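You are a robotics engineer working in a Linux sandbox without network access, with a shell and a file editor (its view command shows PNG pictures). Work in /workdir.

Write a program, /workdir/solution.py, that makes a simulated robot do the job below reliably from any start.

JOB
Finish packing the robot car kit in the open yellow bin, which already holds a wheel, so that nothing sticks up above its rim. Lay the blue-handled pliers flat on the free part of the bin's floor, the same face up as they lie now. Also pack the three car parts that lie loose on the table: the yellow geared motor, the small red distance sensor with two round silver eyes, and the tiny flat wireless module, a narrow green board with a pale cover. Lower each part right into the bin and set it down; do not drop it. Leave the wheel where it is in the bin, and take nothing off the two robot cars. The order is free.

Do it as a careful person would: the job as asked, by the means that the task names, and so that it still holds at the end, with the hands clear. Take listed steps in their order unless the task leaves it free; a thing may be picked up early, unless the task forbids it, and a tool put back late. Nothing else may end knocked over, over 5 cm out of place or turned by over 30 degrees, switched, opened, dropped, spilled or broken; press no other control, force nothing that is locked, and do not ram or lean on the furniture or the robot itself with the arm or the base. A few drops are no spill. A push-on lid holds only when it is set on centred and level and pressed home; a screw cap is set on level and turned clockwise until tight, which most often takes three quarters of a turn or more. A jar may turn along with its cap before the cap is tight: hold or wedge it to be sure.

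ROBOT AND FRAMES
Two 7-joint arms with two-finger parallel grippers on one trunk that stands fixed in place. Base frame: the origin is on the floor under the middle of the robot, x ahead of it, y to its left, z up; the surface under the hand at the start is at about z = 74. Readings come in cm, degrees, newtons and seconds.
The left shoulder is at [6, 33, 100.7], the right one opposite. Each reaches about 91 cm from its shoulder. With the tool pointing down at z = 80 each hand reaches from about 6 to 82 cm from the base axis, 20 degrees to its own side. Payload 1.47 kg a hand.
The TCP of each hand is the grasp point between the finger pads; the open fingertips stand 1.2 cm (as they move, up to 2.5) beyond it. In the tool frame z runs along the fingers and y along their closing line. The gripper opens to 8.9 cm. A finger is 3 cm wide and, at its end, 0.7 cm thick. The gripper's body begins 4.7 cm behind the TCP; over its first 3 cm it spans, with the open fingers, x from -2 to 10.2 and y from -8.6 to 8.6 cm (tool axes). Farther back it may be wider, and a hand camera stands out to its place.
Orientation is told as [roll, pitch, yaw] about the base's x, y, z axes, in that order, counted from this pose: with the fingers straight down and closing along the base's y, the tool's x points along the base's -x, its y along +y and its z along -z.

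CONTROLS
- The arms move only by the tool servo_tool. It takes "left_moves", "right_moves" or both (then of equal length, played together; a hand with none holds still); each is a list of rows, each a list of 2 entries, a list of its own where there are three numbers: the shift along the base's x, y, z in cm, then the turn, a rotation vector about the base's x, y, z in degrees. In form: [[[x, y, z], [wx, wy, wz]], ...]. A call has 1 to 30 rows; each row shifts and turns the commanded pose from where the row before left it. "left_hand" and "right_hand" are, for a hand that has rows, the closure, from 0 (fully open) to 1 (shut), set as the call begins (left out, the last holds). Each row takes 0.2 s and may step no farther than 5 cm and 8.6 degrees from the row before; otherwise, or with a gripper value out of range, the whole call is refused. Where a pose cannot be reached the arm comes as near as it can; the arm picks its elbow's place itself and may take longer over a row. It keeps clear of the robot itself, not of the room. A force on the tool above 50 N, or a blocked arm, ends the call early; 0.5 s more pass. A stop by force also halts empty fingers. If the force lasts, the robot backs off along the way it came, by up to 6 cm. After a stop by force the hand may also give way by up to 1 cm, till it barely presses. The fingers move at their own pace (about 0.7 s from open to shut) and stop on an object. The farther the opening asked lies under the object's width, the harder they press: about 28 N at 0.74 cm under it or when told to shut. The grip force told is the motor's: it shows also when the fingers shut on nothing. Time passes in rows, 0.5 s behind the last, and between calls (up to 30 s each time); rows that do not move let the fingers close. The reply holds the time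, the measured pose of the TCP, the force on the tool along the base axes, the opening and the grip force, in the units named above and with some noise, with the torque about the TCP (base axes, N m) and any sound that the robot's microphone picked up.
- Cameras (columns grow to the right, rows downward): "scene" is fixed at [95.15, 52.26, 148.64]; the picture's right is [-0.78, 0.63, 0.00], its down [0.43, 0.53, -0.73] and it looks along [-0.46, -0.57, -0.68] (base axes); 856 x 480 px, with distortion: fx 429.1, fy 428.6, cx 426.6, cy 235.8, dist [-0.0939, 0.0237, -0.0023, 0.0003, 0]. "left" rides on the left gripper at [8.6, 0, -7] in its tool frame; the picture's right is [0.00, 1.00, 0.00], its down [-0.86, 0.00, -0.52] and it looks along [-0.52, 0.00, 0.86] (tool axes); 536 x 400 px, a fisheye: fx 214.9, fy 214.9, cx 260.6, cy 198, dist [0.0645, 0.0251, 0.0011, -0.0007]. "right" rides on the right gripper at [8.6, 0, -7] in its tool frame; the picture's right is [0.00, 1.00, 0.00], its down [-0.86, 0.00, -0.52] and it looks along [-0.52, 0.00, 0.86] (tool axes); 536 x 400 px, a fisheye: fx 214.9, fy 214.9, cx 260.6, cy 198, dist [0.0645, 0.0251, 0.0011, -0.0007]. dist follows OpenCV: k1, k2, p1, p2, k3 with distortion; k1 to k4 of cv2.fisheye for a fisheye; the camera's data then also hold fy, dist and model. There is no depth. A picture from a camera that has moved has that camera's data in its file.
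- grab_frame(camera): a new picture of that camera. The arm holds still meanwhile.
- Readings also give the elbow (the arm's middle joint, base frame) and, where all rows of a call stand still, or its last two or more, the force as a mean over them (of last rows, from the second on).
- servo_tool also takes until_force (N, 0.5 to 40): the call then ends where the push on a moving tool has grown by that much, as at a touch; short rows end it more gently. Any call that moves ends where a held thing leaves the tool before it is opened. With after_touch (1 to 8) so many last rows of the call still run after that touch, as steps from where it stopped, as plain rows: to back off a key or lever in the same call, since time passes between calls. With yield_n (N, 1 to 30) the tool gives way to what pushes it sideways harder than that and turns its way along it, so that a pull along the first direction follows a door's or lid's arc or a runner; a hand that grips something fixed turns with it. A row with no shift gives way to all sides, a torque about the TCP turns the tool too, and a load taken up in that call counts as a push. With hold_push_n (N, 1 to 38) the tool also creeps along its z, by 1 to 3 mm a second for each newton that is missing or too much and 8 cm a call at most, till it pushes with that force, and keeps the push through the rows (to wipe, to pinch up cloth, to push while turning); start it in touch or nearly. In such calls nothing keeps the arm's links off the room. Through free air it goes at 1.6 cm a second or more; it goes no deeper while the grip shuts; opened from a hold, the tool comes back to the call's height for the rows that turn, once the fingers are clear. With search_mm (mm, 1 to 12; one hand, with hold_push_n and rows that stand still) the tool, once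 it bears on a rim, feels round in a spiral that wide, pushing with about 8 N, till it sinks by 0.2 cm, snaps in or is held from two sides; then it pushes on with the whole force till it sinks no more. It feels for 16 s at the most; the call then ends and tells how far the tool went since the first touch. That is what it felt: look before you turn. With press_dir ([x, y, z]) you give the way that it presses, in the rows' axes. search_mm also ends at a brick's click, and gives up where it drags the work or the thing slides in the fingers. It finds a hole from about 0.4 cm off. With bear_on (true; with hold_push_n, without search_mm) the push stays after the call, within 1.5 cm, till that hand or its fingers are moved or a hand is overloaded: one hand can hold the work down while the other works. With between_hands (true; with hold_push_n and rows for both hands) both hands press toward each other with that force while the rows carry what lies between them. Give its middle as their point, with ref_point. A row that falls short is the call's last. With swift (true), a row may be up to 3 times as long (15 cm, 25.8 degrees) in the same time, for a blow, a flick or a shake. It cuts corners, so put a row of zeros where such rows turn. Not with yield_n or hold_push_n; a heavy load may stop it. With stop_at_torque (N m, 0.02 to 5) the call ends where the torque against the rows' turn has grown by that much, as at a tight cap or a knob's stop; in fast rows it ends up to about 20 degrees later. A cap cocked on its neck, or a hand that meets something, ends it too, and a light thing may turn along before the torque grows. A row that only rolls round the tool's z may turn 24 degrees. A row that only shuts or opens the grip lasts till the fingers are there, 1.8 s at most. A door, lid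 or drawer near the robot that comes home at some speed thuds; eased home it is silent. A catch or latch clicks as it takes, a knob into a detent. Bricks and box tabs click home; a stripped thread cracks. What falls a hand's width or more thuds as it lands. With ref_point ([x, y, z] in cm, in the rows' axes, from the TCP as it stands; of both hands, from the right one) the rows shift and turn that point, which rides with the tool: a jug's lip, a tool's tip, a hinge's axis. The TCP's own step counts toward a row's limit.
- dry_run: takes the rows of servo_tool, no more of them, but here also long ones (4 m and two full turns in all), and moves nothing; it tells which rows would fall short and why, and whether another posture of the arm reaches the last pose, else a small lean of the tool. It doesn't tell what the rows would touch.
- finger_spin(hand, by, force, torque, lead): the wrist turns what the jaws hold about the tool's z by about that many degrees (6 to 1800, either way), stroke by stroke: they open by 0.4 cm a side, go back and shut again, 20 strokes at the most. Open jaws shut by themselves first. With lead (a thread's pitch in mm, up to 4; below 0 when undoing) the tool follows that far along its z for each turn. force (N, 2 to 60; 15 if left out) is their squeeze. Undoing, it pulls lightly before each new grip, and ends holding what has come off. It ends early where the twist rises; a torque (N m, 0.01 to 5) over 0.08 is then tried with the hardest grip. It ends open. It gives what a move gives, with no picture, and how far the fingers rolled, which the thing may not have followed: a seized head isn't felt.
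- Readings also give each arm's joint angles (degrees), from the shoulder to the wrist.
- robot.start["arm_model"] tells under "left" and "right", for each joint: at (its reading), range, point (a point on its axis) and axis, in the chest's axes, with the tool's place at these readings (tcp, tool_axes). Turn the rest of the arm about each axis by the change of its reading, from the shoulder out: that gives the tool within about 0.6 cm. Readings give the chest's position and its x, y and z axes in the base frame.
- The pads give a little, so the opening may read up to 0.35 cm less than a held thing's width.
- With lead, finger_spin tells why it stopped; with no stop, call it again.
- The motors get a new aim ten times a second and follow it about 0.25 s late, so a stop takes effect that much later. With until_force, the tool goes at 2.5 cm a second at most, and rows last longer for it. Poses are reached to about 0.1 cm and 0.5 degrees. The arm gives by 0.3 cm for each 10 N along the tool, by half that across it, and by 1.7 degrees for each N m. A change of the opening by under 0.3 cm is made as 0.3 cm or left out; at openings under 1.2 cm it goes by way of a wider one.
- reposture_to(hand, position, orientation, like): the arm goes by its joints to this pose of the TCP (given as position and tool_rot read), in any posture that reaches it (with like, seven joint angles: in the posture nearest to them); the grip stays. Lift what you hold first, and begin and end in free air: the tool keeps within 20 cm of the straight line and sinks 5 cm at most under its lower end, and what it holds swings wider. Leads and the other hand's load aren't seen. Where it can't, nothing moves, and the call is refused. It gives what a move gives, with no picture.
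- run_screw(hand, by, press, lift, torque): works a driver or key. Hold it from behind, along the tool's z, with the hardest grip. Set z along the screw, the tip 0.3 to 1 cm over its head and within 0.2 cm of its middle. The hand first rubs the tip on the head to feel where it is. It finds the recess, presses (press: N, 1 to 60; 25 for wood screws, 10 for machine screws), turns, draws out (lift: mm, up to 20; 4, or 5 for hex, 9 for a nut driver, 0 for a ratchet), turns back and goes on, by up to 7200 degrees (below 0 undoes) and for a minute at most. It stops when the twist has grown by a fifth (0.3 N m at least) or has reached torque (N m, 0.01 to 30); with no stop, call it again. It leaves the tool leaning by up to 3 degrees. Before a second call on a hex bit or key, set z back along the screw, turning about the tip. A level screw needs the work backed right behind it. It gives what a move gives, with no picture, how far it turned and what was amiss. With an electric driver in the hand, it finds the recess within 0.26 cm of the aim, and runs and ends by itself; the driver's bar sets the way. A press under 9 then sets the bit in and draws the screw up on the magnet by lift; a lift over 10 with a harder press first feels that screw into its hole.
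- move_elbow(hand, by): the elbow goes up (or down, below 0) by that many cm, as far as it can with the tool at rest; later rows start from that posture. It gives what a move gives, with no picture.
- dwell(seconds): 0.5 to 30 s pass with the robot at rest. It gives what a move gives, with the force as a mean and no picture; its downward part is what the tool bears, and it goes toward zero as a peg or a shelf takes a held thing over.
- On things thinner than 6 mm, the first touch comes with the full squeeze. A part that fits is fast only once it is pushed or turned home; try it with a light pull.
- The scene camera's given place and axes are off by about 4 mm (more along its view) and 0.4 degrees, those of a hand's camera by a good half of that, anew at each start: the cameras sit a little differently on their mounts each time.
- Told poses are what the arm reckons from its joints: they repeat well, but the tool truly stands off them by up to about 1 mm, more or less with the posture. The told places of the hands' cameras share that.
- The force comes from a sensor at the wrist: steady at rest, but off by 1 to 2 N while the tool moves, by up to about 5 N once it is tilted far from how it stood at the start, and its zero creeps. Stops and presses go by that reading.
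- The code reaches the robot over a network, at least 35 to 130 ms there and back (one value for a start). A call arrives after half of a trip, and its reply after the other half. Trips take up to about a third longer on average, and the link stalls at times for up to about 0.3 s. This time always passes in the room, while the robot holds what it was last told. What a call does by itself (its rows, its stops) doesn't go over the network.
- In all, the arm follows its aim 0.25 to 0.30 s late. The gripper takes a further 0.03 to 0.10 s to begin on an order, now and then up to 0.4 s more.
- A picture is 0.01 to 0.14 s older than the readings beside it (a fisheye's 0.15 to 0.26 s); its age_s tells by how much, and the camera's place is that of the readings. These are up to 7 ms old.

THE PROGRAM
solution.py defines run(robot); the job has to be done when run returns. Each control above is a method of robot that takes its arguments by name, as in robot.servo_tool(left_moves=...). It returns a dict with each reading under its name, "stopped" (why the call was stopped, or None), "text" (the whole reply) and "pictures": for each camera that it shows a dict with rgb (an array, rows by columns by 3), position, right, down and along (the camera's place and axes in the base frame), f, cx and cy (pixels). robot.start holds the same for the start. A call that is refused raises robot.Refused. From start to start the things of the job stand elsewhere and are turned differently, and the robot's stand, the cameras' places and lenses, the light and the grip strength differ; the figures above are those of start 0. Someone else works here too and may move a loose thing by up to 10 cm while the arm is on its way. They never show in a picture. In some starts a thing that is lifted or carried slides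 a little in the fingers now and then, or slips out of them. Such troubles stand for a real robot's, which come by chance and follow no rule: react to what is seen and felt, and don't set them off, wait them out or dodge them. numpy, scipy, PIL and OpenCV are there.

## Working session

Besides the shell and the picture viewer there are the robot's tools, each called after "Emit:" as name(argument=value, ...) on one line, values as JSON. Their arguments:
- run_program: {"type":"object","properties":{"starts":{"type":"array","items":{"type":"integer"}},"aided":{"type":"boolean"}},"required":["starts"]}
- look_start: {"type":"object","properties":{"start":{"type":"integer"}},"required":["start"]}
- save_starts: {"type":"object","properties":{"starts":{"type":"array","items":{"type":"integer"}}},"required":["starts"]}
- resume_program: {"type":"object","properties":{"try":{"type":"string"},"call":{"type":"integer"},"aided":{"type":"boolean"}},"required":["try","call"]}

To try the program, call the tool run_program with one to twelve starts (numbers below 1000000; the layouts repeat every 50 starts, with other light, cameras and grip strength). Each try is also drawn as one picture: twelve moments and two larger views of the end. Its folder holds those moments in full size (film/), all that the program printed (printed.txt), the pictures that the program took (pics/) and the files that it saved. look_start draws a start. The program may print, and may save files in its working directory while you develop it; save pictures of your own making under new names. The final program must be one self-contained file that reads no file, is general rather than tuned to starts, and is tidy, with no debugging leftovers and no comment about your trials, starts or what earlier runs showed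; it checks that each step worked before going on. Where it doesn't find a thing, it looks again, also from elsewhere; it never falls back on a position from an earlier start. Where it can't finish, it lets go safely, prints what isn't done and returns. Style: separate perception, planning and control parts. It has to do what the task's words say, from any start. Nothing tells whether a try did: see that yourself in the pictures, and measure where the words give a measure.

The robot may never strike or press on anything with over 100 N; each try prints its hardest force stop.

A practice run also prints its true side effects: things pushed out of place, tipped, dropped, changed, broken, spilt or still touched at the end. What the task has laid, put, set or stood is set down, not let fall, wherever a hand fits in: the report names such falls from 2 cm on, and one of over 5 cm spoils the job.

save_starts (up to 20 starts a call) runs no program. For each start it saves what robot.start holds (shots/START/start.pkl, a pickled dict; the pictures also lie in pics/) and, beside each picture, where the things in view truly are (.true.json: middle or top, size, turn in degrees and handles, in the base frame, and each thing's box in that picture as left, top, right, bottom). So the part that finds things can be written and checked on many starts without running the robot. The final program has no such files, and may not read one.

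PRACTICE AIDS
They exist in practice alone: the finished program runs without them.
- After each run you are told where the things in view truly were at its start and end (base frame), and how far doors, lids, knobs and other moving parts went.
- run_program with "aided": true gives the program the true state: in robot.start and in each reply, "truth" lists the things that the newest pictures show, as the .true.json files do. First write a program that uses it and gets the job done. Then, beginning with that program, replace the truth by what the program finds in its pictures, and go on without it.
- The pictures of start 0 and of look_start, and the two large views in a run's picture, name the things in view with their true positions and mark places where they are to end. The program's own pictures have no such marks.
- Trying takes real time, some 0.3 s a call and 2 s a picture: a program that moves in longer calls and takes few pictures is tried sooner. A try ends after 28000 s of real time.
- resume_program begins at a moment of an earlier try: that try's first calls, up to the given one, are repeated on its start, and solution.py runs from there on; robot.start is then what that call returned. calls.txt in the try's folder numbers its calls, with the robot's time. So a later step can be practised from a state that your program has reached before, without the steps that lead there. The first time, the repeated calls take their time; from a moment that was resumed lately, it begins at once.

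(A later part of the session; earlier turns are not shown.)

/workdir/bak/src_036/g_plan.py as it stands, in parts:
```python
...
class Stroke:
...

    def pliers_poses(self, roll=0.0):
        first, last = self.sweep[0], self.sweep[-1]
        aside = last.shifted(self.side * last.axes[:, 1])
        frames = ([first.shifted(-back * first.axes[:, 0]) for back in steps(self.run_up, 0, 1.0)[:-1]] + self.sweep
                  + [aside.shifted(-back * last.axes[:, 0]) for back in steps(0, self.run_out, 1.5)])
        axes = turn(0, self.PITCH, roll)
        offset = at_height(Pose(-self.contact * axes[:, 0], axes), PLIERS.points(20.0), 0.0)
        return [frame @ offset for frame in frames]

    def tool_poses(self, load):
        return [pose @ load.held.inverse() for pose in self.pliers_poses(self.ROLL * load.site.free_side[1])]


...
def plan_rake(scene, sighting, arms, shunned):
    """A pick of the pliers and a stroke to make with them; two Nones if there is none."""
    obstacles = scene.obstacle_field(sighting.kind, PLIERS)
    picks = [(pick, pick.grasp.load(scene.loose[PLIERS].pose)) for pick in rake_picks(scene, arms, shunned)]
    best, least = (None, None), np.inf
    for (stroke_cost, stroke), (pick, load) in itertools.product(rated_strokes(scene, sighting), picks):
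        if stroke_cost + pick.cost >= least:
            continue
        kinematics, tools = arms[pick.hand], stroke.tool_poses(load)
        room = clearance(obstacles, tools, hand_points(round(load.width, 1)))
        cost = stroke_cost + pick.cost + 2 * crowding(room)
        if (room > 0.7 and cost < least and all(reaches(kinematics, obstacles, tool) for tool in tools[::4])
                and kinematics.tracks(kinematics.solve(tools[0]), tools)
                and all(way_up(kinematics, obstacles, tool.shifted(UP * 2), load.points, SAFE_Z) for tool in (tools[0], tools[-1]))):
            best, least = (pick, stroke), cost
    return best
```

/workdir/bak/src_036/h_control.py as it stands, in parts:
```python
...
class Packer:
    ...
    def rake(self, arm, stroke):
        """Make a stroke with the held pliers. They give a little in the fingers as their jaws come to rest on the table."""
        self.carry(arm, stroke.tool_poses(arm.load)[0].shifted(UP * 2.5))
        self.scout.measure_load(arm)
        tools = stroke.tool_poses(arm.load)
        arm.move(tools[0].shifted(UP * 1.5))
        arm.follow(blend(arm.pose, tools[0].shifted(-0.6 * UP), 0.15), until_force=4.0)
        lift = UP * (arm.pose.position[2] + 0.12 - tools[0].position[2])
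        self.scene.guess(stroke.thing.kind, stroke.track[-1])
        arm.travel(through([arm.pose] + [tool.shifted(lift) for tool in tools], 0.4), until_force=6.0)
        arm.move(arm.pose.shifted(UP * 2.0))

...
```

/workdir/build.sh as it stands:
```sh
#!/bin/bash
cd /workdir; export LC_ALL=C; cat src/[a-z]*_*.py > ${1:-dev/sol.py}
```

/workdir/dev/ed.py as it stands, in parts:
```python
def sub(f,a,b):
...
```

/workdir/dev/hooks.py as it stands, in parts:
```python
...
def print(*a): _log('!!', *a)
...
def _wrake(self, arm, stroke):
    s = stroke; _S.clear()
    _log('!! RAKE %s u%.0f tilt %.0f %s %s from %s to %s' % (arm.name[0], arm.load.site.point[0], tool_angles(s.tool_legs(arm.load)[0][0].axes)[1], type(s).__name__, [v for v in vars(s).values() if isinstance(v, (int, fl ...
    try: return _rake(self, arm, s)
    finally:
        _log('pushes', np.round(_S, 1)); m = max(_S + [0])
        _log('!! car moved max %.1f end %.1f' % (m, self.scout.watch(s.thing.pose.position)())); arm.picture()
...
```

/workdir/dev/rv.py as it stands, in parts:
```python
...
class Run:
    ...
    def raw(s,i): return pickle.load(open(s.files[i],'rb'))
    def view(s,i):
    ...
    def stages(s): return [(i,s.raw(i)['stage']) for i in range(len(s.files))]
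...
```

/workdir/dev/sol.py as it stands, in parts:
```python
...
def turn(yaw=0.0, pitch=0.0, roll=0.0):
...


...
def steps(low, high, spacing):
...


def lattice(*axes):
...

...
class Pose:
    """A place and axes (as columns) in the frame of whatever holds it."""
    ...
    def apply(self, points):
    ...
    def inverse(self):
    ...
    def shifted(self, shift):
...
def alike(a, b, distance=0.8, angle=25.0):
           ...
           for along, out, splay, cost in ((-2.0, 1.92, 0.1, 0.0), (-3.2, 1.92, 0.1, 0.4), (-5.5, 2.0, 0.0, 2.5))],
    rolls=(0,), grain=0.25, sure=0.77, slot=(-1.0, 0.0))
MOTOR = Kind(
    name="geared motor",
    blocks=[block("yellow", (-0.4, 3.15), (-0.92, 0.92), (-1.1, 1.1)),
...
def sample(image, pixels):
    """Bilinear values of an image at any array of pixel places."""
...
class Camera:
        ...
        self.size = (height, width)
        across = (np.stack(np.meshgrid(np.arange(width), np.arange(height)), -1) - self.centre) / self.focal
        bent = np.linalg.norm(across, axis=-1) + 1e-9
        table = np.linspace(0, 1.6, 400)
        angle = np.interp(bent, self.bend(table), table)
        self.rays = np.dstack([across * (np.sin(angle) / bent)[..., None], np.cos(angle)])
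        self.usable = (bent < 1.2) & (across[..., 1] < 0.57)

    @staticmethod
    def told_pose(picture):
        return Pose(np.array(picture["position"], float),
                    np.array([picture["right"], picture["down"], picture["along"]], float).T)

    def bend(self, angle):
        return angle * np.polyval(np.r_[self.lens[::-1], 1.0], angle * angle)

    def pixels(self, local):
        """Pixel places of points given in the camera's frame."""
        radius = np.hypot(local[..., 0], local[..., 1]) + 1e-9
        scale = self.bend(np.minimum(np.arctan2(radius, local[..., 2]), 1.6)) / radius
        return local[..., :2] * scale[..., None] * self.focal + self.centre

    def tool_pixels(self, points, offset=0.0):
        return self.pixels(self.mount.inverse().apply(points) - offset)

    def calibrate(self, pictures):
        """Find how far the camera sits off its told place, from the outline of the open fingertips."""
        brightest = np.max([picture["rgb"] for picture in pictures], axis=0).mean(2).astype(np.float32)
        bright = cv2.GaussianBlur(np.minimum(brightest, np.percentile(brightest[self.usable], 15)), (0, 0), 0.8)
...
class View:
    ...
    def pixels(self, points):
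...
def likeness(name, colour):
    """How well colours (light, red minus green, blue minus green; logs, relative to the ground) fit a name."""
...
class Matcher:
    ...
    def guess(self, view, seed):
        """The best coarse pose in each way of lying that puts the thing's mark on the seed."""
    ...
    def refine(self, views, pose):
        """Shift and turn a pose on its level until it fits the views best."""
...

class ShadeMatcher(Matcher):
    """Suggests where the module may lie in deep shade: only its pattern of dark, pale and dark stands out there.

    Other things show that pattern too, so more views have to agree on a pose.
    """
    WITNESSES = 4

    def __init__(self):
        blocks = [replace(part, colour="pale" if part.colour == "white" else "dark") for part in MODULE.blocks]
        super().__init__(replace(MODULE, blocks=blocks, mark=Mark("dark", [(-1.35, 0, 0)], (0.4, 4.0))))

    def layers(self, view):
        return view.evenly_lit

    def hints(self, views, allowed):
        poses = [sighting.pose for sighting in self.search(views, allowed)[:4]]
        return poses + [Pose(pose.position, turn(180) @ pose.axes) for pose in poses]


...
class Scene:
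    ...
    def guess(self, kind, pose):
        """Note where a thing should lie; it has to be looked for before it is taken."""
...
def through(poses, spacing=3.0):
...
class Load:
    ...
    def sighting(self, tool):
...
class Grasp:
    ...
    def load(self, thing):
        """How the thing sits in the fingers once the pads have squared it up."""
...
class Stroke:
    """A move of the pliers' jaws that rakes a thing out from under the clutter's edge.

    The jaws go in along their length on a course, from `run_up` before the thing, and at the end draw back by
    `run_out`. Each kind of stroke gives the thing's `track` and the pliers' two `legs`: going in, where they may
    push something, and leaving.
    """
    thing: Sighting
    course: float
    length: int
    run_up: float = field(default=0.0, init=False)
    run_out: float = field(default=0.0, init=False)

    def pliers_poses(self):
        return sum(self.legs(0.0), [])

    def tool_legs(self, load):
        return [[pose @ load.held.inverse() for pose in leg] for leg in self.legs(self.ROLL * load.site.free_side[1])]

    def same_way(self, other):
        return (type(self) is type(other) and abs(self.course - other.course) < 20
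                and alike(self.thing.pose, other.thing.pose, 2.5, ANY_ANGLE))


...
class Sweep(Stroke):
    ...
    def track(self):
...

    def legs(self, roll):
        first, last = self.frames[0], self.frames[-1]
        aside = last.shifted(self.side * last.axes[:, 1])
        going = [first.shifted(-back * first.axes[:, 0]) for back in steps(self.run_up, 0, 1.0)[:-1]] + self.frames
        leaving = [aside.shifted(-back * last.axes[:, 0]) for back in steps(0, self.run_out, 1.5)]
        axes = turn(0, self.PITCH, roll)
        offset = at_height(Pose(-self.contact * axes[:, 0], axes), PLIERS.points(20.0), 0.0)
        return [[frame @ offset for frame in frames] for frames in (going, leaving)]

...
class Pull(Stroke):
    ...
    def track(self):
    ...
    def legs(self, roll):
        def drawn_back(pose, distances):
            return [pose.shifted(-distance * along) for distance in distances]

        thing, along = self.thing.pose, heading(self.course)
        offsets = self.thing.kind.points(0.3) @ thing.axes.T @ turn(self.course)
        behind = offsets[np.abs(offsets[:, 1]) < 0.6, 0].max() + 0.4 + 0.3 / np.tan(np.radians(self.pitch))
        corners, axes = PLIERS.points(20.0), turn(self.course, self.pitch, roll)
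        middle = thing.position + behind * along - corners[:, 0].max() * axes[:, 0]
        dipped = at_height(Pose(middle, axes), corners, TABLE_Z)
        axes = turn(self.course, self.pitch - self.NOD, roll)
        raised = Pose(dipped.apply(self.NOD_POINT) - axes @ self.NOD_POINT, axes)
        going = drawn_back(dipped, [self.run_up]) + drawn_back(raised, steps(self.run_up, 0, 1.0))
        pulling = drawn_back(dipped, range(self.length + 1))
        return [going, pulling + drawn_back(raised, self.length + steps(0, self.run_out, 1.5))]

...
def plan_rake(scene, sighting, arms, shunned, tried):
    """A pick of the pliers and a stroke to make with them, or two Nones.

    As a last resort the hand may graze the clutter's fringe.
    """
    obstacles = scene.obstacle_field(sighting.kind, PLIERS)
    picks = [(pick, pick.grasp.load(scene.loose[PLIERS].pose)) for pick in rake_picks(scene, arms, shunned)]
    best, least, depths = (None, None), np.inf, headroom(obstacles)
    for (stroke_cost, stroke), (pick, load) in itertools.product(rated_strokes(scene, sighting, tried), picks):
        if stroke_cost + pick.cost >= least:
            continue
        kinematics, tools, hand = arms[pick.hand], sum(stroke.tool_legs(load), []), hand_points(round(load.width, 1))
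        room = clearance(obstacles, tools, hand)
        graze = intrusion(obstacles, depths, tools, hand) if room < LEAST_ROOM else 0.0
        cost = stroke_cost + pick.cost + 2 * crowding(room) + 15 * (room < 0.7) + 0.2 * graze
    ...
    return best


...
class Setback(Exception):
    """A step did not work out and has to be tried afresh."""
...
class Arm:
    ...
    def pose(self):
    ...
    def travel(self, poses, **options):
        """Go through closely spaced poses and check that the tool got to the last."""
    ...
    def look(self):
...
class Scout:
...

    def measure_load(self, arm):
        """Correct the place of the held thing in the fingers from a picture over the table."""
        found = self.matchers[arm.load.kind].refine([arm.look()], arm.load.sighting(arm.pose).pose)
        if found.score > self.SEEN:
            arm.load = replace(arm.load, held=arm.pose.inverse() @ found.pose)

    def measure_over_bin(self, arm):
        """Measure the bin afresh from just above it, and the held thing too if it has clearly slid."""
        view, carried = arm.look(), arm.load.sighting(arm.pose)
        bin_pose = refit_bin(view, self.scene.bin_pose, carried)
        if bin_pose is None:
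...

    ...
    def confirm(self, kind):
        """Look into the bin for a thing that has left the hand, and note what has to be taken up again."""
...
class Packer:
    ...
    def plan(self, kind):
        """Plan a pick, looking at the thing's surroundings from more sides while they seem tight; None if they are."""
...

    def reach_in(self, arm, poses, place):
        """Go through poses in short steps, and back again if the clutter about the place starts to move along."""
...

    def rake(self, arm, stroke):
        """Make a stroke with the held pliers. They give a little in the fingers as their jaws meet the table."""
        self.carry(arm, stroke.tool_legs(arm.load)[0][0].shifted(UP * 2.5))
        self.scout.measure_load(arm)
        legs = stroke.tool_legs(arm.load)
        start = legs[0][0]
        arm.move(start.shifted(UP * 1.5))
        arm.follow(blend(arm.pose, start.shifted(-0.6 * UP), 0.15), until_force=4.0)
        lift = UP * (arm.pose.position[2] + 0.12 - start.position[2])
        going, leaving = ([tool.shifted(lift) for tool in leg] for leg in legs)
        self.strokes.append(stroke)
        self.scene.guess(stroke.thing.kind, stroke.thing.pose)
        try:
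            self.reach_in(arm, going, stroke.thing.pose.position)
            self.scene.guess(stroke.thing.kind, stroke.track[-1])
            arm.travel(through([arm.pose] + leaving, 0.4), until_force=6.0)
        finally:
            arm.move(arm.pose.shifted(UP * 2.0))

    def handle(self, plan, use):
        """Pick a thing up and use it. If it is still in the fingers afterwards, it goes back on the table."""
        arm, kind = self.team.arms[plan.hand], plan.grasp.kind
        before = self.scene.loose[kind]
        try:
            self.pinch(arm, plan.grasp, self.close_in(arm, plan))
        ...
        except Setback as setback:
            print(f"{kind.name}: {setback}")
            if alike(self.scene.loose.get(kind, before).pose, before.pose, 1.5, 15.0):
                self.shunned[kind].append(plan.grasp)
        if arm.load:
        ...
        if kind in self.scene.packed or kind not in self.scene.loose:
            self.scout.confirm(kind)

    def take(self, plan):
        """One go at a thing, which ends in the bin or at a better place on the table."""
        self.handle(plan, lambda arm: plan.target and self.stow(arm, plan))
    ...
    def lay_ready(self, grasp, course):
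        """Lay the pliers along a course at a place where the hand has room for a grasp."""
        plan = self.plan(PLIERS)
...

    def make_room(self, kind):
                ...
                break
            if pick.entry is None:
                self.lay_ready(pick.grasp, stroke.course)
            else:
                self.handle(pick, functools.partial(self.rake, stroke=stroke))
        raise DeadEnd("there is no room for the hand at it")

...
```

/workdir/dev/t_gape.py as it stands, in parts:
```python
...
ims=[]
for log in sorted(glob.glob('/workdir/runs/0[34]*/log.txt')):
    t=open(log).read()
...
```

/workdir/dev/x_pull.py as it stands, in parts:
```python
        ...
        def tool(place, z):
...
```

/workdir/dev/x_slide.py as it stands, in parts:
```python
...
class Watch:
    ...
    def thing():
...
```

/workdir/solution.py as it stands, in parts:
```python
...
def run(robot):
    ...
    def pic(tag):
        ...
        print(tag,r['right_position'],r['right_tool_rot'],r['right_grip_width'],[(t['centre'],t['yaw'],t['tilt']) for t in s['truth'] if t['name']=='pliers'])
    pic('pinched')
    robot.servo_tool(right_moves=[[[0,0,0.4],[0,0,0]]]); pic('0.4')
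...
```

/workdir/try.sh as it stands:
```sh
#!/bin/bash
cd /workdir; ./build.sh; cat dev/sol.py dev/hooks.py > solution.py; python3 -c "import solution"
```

View /workdir/pics/a.png

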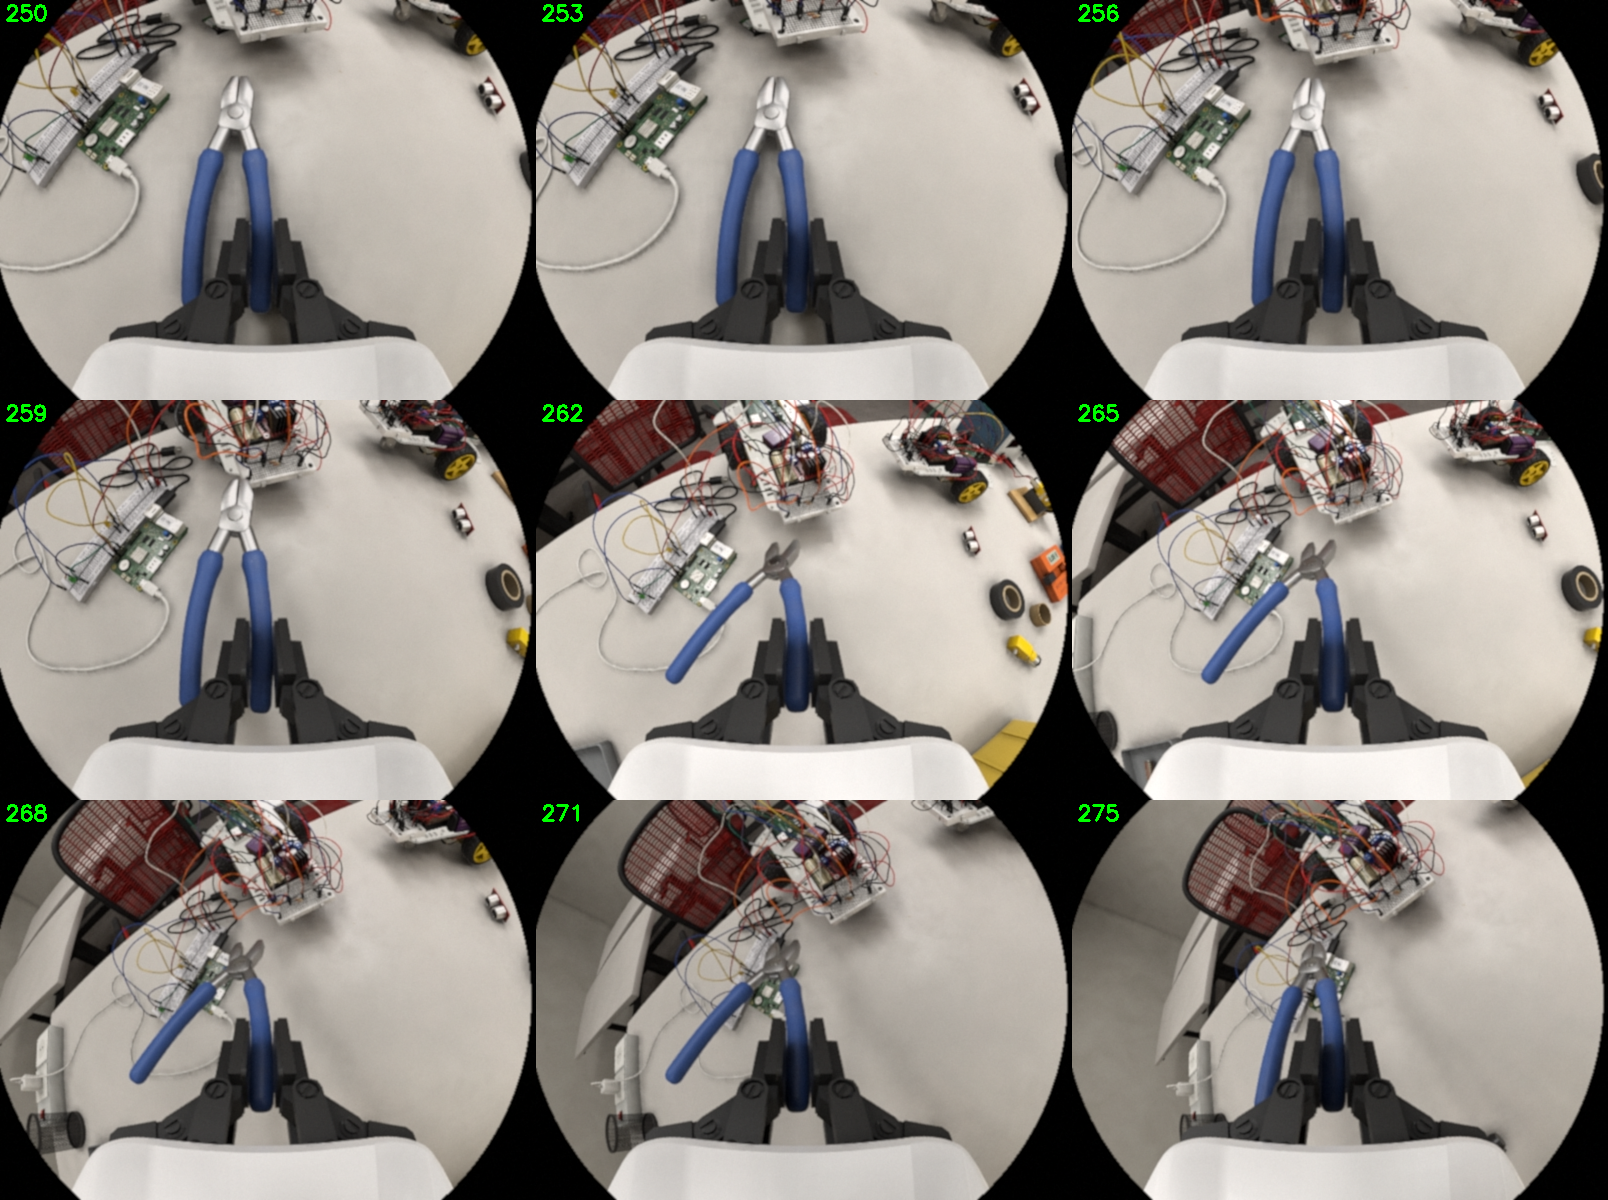

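```bash
cd /workdir; python3 - <<'E'
s=open('solution.py').read()
i=s.index("    pic('pinched')")
s=s[:i]+'''    robot.servo_tool(right_moves=[[[0,0,0.7],[0,0,0]]]*17); pic('slow 12')
    for v in (0.7,1.0,1.4):
        n=int(round(5.6/v))
        robot.servo_tool(right_moves=[[[0,0,-v],[0,0,0]]]*n+[[[0,0,v],[0,0,0]]]*n); pic('updown %.1f'%v)
    robot.servo_tool(right_moves=[[[-2,0,0],[0,0,0]]]*3+[[[2,0,0],[0,0,0]]]*3); pic('level 2')
    robot.servo_tool(right_moves=[[[0,0,2],[0,0,0]]]*3); pic('up 2')
    robot.servo_tool(right_moves=[[[0,0,-3],[0,0,0]]]*2); pic('down 3')
'''
open('solution.py','w').write(s)
E
```

```text
(no output)
```

Emit:
resume_program(try="047_start4487", call=212, aided=true)

```text
start 4487: the program ran to its end; ended at 457 s after 21 calls; force stops 0; side effects: pliers is still touched; pliers doesn't lie flat; picture: runs/050_start4487/film.png
truly, at the start (base frame, cm): pliers middle [55.9, 9.6, 74.8], turned -85.0 degrees; parts bin top [31.0, -5.0, 74.4], turned 0.0 degrees; wireless module middle [84.8, 4.0, 74.3], turned 28.0 degrees; parts bin middle [31.0, -5.0, 80.2], turned 0.0 degrees; geared motor middle [45.8, -22.5, 75.1], turned -58.0 degrees; distance sensor middle [64.9, -23.4, 74.9], turned 157.0 degrees; spare wheel middle [34.4, 0.5, 75.6], turned -90.0 degrees; marker pen middle [48.0, 11.0, 74.9], turned -70.0 degrees; empty tape core middle [48.5, -30.5, 74.9], turned -90.0 degrees; cross screwdriver middle [47.5, 28.0, 75.5], turned -78.0 degrees; insulating tape middle [54.0, -24.0, 74.9], turned -90.0 degrees; tester plunger middle [52.5, -37.3, 75.9], slid to -0.0 (shut 0.0, open 0.8); battery tester middle [52.5, -41.5, 75.3], turned -90.0 degrees
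truly, at the end (base frame, cm): pliers middle [64.9, 7.8, 84.0], turned -22.0 degrees; wireless module middle [84.8, 4.0, 74.3], turned 28.0 degrees; parts bin middle [31.0, -5.0, 80.2], turned 0.0 degrees; geared motor middle [45.8, -22.5, 75.1], turned -58.0 degrees; distance sensor middle [64.9, -23.4, 74.9], turned 157.0 degrees; marker pen middle [48.0, 11.0, 74.9], turned -70.0 degrees; computer power plug middle [70.1, 16.2, 74.4], turned -54.0 degrees; jumper wire middle [77.1, 17.7, 81.0]; jumper wire middle [79.1, 14.8, 80.0]; jumper wire middle [77.9, -2.7, 82.7]; jumper wire middle [74.6, 21.1, 77.4]; single-board computer middle [75.1, 15.7, 75.0], turned -54.0 degrees; jumper wire middle [75.2, 22.3, 78.1]; jumper wire middle [80.9, 0.6, 83.6]; jumper wire middle [78.6, 19.5, 80.2]; jumper wire middle [79.3, 20.6, 81.2]
truly, parts that move: tester plunger slides from 0 (shut) to 8 (open) mm: -0 at the start, -0 to -0 on the way, -0 at the end; upload button slides from 0 (shut) to 1 (open) mm: -0 at the start, -0 to -0 on the way, -0 at the end
[59.38, 8.77, 76.9] [0.0, 48.0, 157.6] 1.4
slow 12 [59.38, 8.76, 88.8] [-0.3, 47.9, 157.5] 1.4 [([65.5, 7.6, 86.5], -23.0, 1)]
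updown 0.7 [59.39, 8.79, 88.79] [-0.2, 47.9, 157.6] 1.36 [([64.9, 7.9, 84.0], -23.0, 29)]
updown 1.0 [59.37, 8.77, 88.74] [-0.2, 47.9, 157.6] 1.36 [([64.9, 7.9, 84.0], -22.0, 29)]
updown 1.4 [59.39, 8.75, 88.72] [-0.2, 47.9, 157.6] 1.36 [([64.9, 7.9, 84.0], -22.0, 29)]
level 2 [59.42, 8.78, 88.76] [-0.2, 47.9, 157.6] 1.36 [([64.9, 7.9, 84.0], -22.0, 29)]
up 2 [59.38, 8.74, 94.75] [-0.2, 47.9, 157.6] 1.36 [([64.9, 7.9, 90.0], -22.0, 29)]
down 3 [59.37, 8.73, 88.78] [-0.2, 47.9, 157.6] 1.36 [([64.9, 7.8, 84.0], -22.0, 29)]
```

```bash
cd /workdir; grep -H -E "RAKE|car moved" runs/04[4-7]*/log.txt | sed 's/runs\///; s/\/log.txt//' | cut -c1-150; grep -n "class Watch" -A60 src/f_space.py
```

```text
044_start128:[392|194] !! RAKE l u-3 tilt 3 Pull [-5, 18, 18, 12, 6] from [81.5 13.9] to [63.6 15.4]
044_start128:[427|205] !! car moved 1.8/2.1
044_start137:[281|158] !! RAKE l u-6 tilt 21 Pull [-20, 15, 18, 16, 6] from [85.1  3.7] to [71.1  8.8]
044_start137:[320|169] !! car moved 1.1/0.9
044_start201:[402|211] !! RAKE l u-3 tilt 3 Pull [-5, 18, 18, 11, 6] from [79.8 14.2] to [61.8 15.7]
044_start201:[442|223] !! car moved 3.7/1.3
044_start207:[350|196] !! RAKE l u-3 tilt 17 Pull [60, 18, 18, 8, 6] from [76.1 18.4] to [67.1  2.8]
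044_start207:[387|208] !! car moved 0.0/0.0
044_start215:[182|90] !! RAKE l u-3 tilt -3 Pull [15, 15, 18, 8, 6] from [81.6 12.2] to [67.1  8.3]
044_start215:[225|102] !! car moved 0.0/0.0
044_start87:[282|159] !! RAKE l u-6 tilt 22 Pull [-20, 15, 18, 15, 6] from [85.1  4.1] to [71.   9.2]
044_start87:[318|170] !! car moved 1.1/0.6
045_start121:[277|116] !! RAKE l u-3 tilt 17 Pull [-10, 18, 13, 10, 6] from [81.9 10.3] to [64.2 13.4]
045_start121:[322|159] !! car moved max 0.2 end 0.2
045_start129:[409|203] !! RAKE l u-3 tilt -12 Pull [-40, 15, 18, 6, 6] from [88.6  5.8] to [77.1 15.4]
045_start129:[413|206] !! car moved max 0.0 end 0.0
045_start129:[572|274] !! RAKE l u-3 tilt -12 Pull [-40, 15, 18, 6, 6] from [88.6  5.8] to [77.1 15.4]
045_start129:[576|277] !! car moved max 0.0 end 0.0
045_start129:[879|421] !! RAKE l u-3 tilt 12 Pull [-5, 15, 18, 6, 6] from [88.6  5.8] to [73.7  7.1]
045_start129:[914|452] !! car moved max 0.0 end 0.0
045_start178:[284|115] !! RAKE l u-3 tilt -2 Pull [-5, 18, 13, 12, 6] from [81.2 13.9] to [63.2 15.5]
045_start178:[314|147] !! car moved max 1.8 end 1.8
045_start178:[482|232] !! RAKE l u-3 tilt 12 Sweep [20, 15, -1, 6.2, 60, 6, 6] from [81.  13.7] to [67.5 19.8]
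045_start178:[527|291] !! car moved max 1.8 end 1.7
045_start178:[745|406] !! RAKE l u-3 tilt 2 Pull [50, 12, 18, 6, 6] from [75.9 21.7] to [68.2 12.5]
045_start178:[784|438] !! car moved max 1.8 end 1.8
045_start187:[333|172] !! RAKE l u-6 tilt 34 Pull [-20, 18, 13, 16, 6] from [85.1  3.8] to [68.2  9.9]
045_start187:[394|236] !! car moved max 0.3 end 0.2
045_start251:[272|120] !! RAKE l u-3 tilt -13 Sweep [30, 15, -1, 6.2, 60, 6, 6] from [79.8 14.3] to [65.6 18.3]
045_start251:[319|179] !! car moved max 0.1 end 0.1
045_start257:[331|186] !! RAKE l u-3 tilt 7 Sweep [10, 15, -1, 6.2, 60, 7, 6] from [76.2 18.8] to [64.7 27.8]
045_start257:[380|248] !! car moved max 0.0 end 0.0
045_start265:[191|90] !! RAKE l u-3 tilt -3 Pull [15, 15, 18, 7, 6] from [81.5 12. ] to [67.   8.1]
045_start265:[240|127] !! car moved max 0.0 end 0.0
045_start76:[306|124] !! RAKE l u-3 tilt 22 Sweep [0, 12, -1, 5.2, 60, 6, 6] from [87.7  4.9] to [78.1 12.6]
045_start76:[346|178] !! car moved max 0.0 end 0.0
046_start271828:[431|189] !! RAKE l u-3 tilt -22 Sweep [50, 6, 1, 6.2, 20, 7, 6] from [81.2 13.9] to [84.1  8.5]
046_start271828:[464|232] !! car moved max 0.0 end 0.0
046_start271828:[622|307] !! RAKE l u-6 tilt 11 Pull [10, 18, 18, 9, 6] from [83.7  9.1] to [66.  6.]
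046_start271828:[666|348] !! car moved max 0.0 end 0.0
046_start31418:[365|162] !! RAKE l u-3 tilt 17 Pull [-45, 12, 13, 6, 6] from [89.8 -0.1] to [81.3  8.4]
046_start31418:[405|193] !! car moved max 0.0 end 0.0
047_start4487:[434|213] !! RAKE r u-6 tilt 34 Pull [-25, 18, 13, 17, 6] from [85.2  3.7] to [68.9 11.3]
047_start4487:[498|278] !! car moved max 0.2 end 5.7
87:class Watch:
88-    """Tells from pictures of the fixed camera how far the bulk of the clutter near a place has been pushed."""
89-    LAYER = 10
90-
91-    def __init__(self, picture, scene, place):
92-        clutter = scene.clutter
93-        inner = ndimage.distance_transform_edt(clutter.obstacles(scene.bin_pose)[:, :, self.LAYER]).ravel() > 4
94-        columns = lattice(*clutter.axes[:2], [clutter.axes[2][self.LAYER]])
95-        bulk = columns[inner & (np.linalg.norm(columns - place, axis=1) < 14)]
96-        camera = Camera.told_pose(picture).inverse()
97-        self.scale = camera.apply(place)[2] / picture["f"]
98-        self.grey = cv2.cvtColor(picture["rgb"], cv2.COLOR_RGB2GRAY)
99-        mask = np.zeros_like(self.grey)
100-        if len(bulk):
101-            lens = np.array([[picture["f"], 0, picture["cx"]], [0, picture["fy"], picture["cy"]], [0, 0, 1]])
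102-            distortion = np.array(picture["dist"], float)
103-            for pixel in cv2.projectPoints(camera.apply(bulk), np.zeros(3), np.zeros(3), lens, distortion)[0]:
104-                cv2.circle(mask, pixel[0].round().astype(int).tolist(), 2, 1, -1)
105-        self.corners = cv2.goodFeaturesToTrack(self.grey, 100, 0.02, 3, mask=mask)
106-
107-    def shift(self, picture):
108-        """The median shift of the corners that can be followed there and back; zero if too few can."""
109-        if self.corners is None:
110-            return 0.0
111-        grey = cv2.cvtColor(picture["rgb"], cv2.COLOR_RGB2GRAY)
112-        there = cv2.calcOpticalFlowPyrLK(self.grey, grey, self.corners, None, winSize=(11, 11), maxLevel=2)[0]
113-        back = cv2.calcOpticalFlowPyrLK(grey, self.grey, there, None, winSize=(11, 11), maxLevel=2)[0]
114-        shifts = np.linalg.norm(there - self.corners, axis=-1)[np.linalg.norm(back - self.corners, axis=-1) < 1.0]
115-        return float(np.median(shifts)) * self.scale if len(shifts) >= 8 else 0.0
116-
117-
118-@dataclass
119-class Scene:
120-    """All that is known of the table. The wheel and the packed things are kept in the bin's frame."""
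121-    bin_pose: Pose
122-    wheel: np.ndarray
123-    clutter: Clutter = field(default_factory=Clutter)
124-    loose: dict = field(default_factory=dict)
125-    packed: dict = field(default_factory=dict)
126-
127-    def guess(self, kind, pose):
128-        """Note where a thing should lie; it has to be looked for before it is taken."""
129-        self.loose[kind] = Sighting(kind, pose, 0.0)
130-
131-    def in_bin(self, point):
132-        return bool((np.abs(self.bin_pose.inverse().apply(point)[:2]) < [7.3, 11.5]).all())
133-
134-    def on_bin_floor(self, point):
135-        from_wheel = np.linalg.norm(self.bin_pose.inverse().apply(point)[:2] - self.wheel)
136-        return self.in_bin(point) and from_wheel > WHEEL_RADIUS - 0.5
137-
138-    def lies_clear(self, kind):
139-        """Whether a packed thing lies beside the wheel and the others rather than on them."""
140-        fixed, packed = self.prisms(self.packed[kind].apply(kind.points()), kind)
141-        return min(apart.min() for apart, _ in fixed[-1:] + packed) > -0.55
142-
143-    def done(self, kind):
144-        return kind in self.packed and kind not in self.loose
145-
146-    def prisms(self, places, *without):
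147-        """For the bin's walls and wheel, and for what is packed: level distances from places in the bin, and tops."""
```

```bash
cd /workdir; cat dev/ed.py; cat > dev/t_gape2.py <<'E'
from rv import *
PIV=np.array([5.0,0,0])
def gape(v,held,side):
    line=lattice(steps(-8,-2,0.5),[2.0*side],[0.4])-PIV
    angles=steps(-6,30,2)
    pts=np.array([(v.tool@held).apply(PIV+line@turn(-side*a).T) for a in angles])
    f=likeness('blue',sample(v.colour,v.pixels(pts))).mean(1)
    return angles[np.argmax(f)],f[angles<8].max(),f[angles>=12].max()
out=[]
for log in sorted(glob.glob('/workdir/runs/0[234]*/log.txt')):
    name=log.split('/')[-2]
    try: R=Run(name)
    except Exception as e: continue
    for i,s in R.stages():
        p=R.raw(i)
        if s=='stow' and p.get('load') and p['load']['kind']=='pliers':
            v=R.view(i); held=Pose(*p['load']['held']); side=-np.sign(p['load']['site'][1])
            a=gape(v,held,side); out.append(a)
            if a[0]>4 or a[1]<0.6 or a[2]>0.3: print(name,i,'u%.1f'%p['load']['site'][0],'gape %d %.2f %.2f'%a)
print(len(out),np.min(out,0),np.max(out,0))
E
cd dev; time python3 t_gape2.py
```

```text
def sub(f,a,b):
    if '/' not in f: 
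        import glob; f=glob.glob('/workdir/src/%s_*'%f)[0]
    s=open(f).read(); assert s.count(a)==1,(f,a[:60],s.count(a)); open(f,'w').write(s.replace(a,b))
def between(f,a,b,new):
    """replace from a (inclusive) up to b (exclusive)"""
    if '/' not in f: 
        import glob; f=glob.glob('/workdir/src/%s_*'%f)[0]
    s=open(f).read(); assert s.count(a)==1,(f,a[:60],s.count(a)); i=s.index(a); j=len(s) if b is None else s.index(b,i+1)
    open(f,'w').write(s[:i]+new+s[j:])
118 [-4.    0.69  0.  ] [2.   1.   0.01]
real	0m32.465s
user	0m26.123s
sys	0m4.230s
```

```bash
cd /workdir/dev; python3 - <<'E'
from ed import *
sub('bb','''    rolls=(0,), grain=0.25, sure=0.77, slot=(-1.0, 0.0))
''','''    rolls=(0,), grain=0.25, sure=0.77, slot=(-1.0, 0.0))
HINGE = np.array([5.0, 0.0, 0.0])
''')
sub('d','''class ShadeMatcher(Matcher):''','''def gapes(view, pliers, side):
    """Whether the view shows the handle on that side of the pliers swung out about the hinge."""
    handle, swings = lattice(steps(-8, -2, 0.5), [2.0 * side], [0.4]) - HINGE, steps(-6, 30, 2)
    points = np.array([pliers.apply(HINGE + handle @ turn(swing * side)) for swing in swings])
    fits = likeness("blue", sample(view.colour, view.pixels(points))).mean(1)
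    return fits.max() > 0.4 and swings[np.argmax(fits)] >= 10


class ShadeMatcher(Matcher):''')
sub('h','''    def measure_load(self, arm):
        """Correct the place of the held thing in the fingers from a picture over the table."""
        found = self.matchers[arm.load.kind].refine([arm.look()], arm.load.sighting(arm.pose).pose)
''','''    @staticmethod
    def look_at_load(arm):
        """A view of the held thing, and where that should be. Pliers that hang open would catch on things."""
        view, carried, free_side = arm.look(), arm.load.sighting(arm.pose), arm.load.site.free_side
        if free_side and gapes(view, carried.pose, free_side[1]):
            raise Setback("they have swung open")
        return view, carried

    def measure_load(self, arm):
        """Correct the place of the held thing in the fingers from a picture over the table."""
        view, carried = self.look_at_load(arm)
        found = self.matchers[carried.kind].refine([view], carried.pose)
''')
sub('h','''        view, carried = arm.look(), arm.load.sighting(arm.pose)
        bin_pose =''','''        view, carried = self.look_at_load(arm)
        bin_pose =''')
sub('h','''        legs = stroke.tool_legs(arm.load)
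        start = legs[0][0]
''','''        tools = stroke.tool_poses(arm.load)
        start = tools[0]
''')
sub('h','stroke.tool_legs(arm.load)[0][0].shifted','stroke.tool_poses(arm.load)[0].shifted')
sub('h','''        going, leaving = ([tool.shifted(lift) for tool in leg] for leg in legs)
''','')
sub('h','''            self.reach_in(arm, going, stroke.thing.pose.position)
            self.scene.guess(stroke.thing.kind, stroke.track[-1])
            arm.travel(through([arm.pose] + leaving, 0.4), until_force=6.0)
''','''            self.go_gently(arm, [tool.shifted(lift) for tool in tools], stroke.thing.pose.position)
            self.scene.guess(stroke.thing.kind, stroke.track[-1])
''')
sub('h','def reach_in(','def go_gently(')
sub('h','''        """Pick a thing up and use it. If it is still in the fingers afterwards, it goes back on the table."""
        arm, kind = self.team.arms[plan.hand], plan.grasp.kind
        before = self.scene.loose[kind]
''','''        """Pick a thing up and use it; tells whether that worked. If it is still held then, it goes on the table."""
        arm, kind = self.team.arms[plan.hand], plan.grasp.kind
        before, worked = self.scene.loose[kind], True
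''')
sub('h','''            print(f"{kind.name}: {setback}")
            if alike(self.scene.loose.get''','''            print(f"{kind.name}: {setback}")
            worked = False
            if alike(self.scene.loose.get''')
sub('h','''            self.scout.confirm(kind)

    def take''','''            self.scout.confirm(kind)
        return worked

    def take''')
sub('h','''            if pick.entry is None:
                self.lay_ready(pick.grasp, stroke.course)
            else:
                self.handle(pick, functools.partial(self.rake, stroke=stroke))
''','''            if pick.entry is None or not self.handle(pick, functools.partial(self.rake, stroke=stroke)):
                self.lay_ready(pick.grasp, stroke.course)
''')
sub('h','"""Lay the pliers along a course at a place','"""Lay the pliers, shut, along a course at a place')
sub('g','''    The jaws go in along their length on a course, from `run_up` before the thing, and at the end draw back by
    `run_out`. Each kind of stroke gives the thing's `track` and the pliers' two `legs`: going in, where they may
    push something, and leaving.
''','''    The jaws go in along their length on a course, from `run_up` before the thing, and at the end draw back by
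    `run_out`. Each kind of stroke gives the thing's `track` and the `pliers_poses`.
''')
sub('g','''    def pliers_poses(self):
        return sum(self.legs(0.0), [])

    def tool_legs(self, load):
        return [[pose @ load.held.inverse() for pose in leg] for leg in self.legs(self.ROLL * load.site.free_side[1])]
''','''    def tool_poses(self, load):
        return [pose @ load.held.inverse() for pose in self.pliers_poses(self.ROLL * load.site.free_side[1])]
''')
sub('g','''    def legs(self, roll):
        first''','''    def pliers_poses(self, roll=0.0):
        first''')
sub('g','''        return [[frame @ offset for frame in frames] for frames in (going, leaving)]''','''        return [frame @ offset for frame in going + leaving]''')
sub('g','''    def legs(self, roll):
        def drawn''','''    def pliers_poses(self, roll=0.0):
        def drawn''')
sub('g','''        return [going, pulling + drawn_back(raised, self.length + steps(0, self.run_out, 1.5))]''','''        return going + pulling + drawn_back(raised, self.length + steps(0, self.run_out, 1.5))''')
sub('g','sum(stroke.tool_legs(load), [])','stroke.tool_poses(load)')
sub('/workdir/dev/hooks.py','s.tool_legs(arm.load)[0][0]','s.tool_poses(arm.load)[0]')
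E
cd ..; ./try.sh; awk 'length>120' dev/sol.py; python3 -c "import solution"
```

```text
(no output)
```

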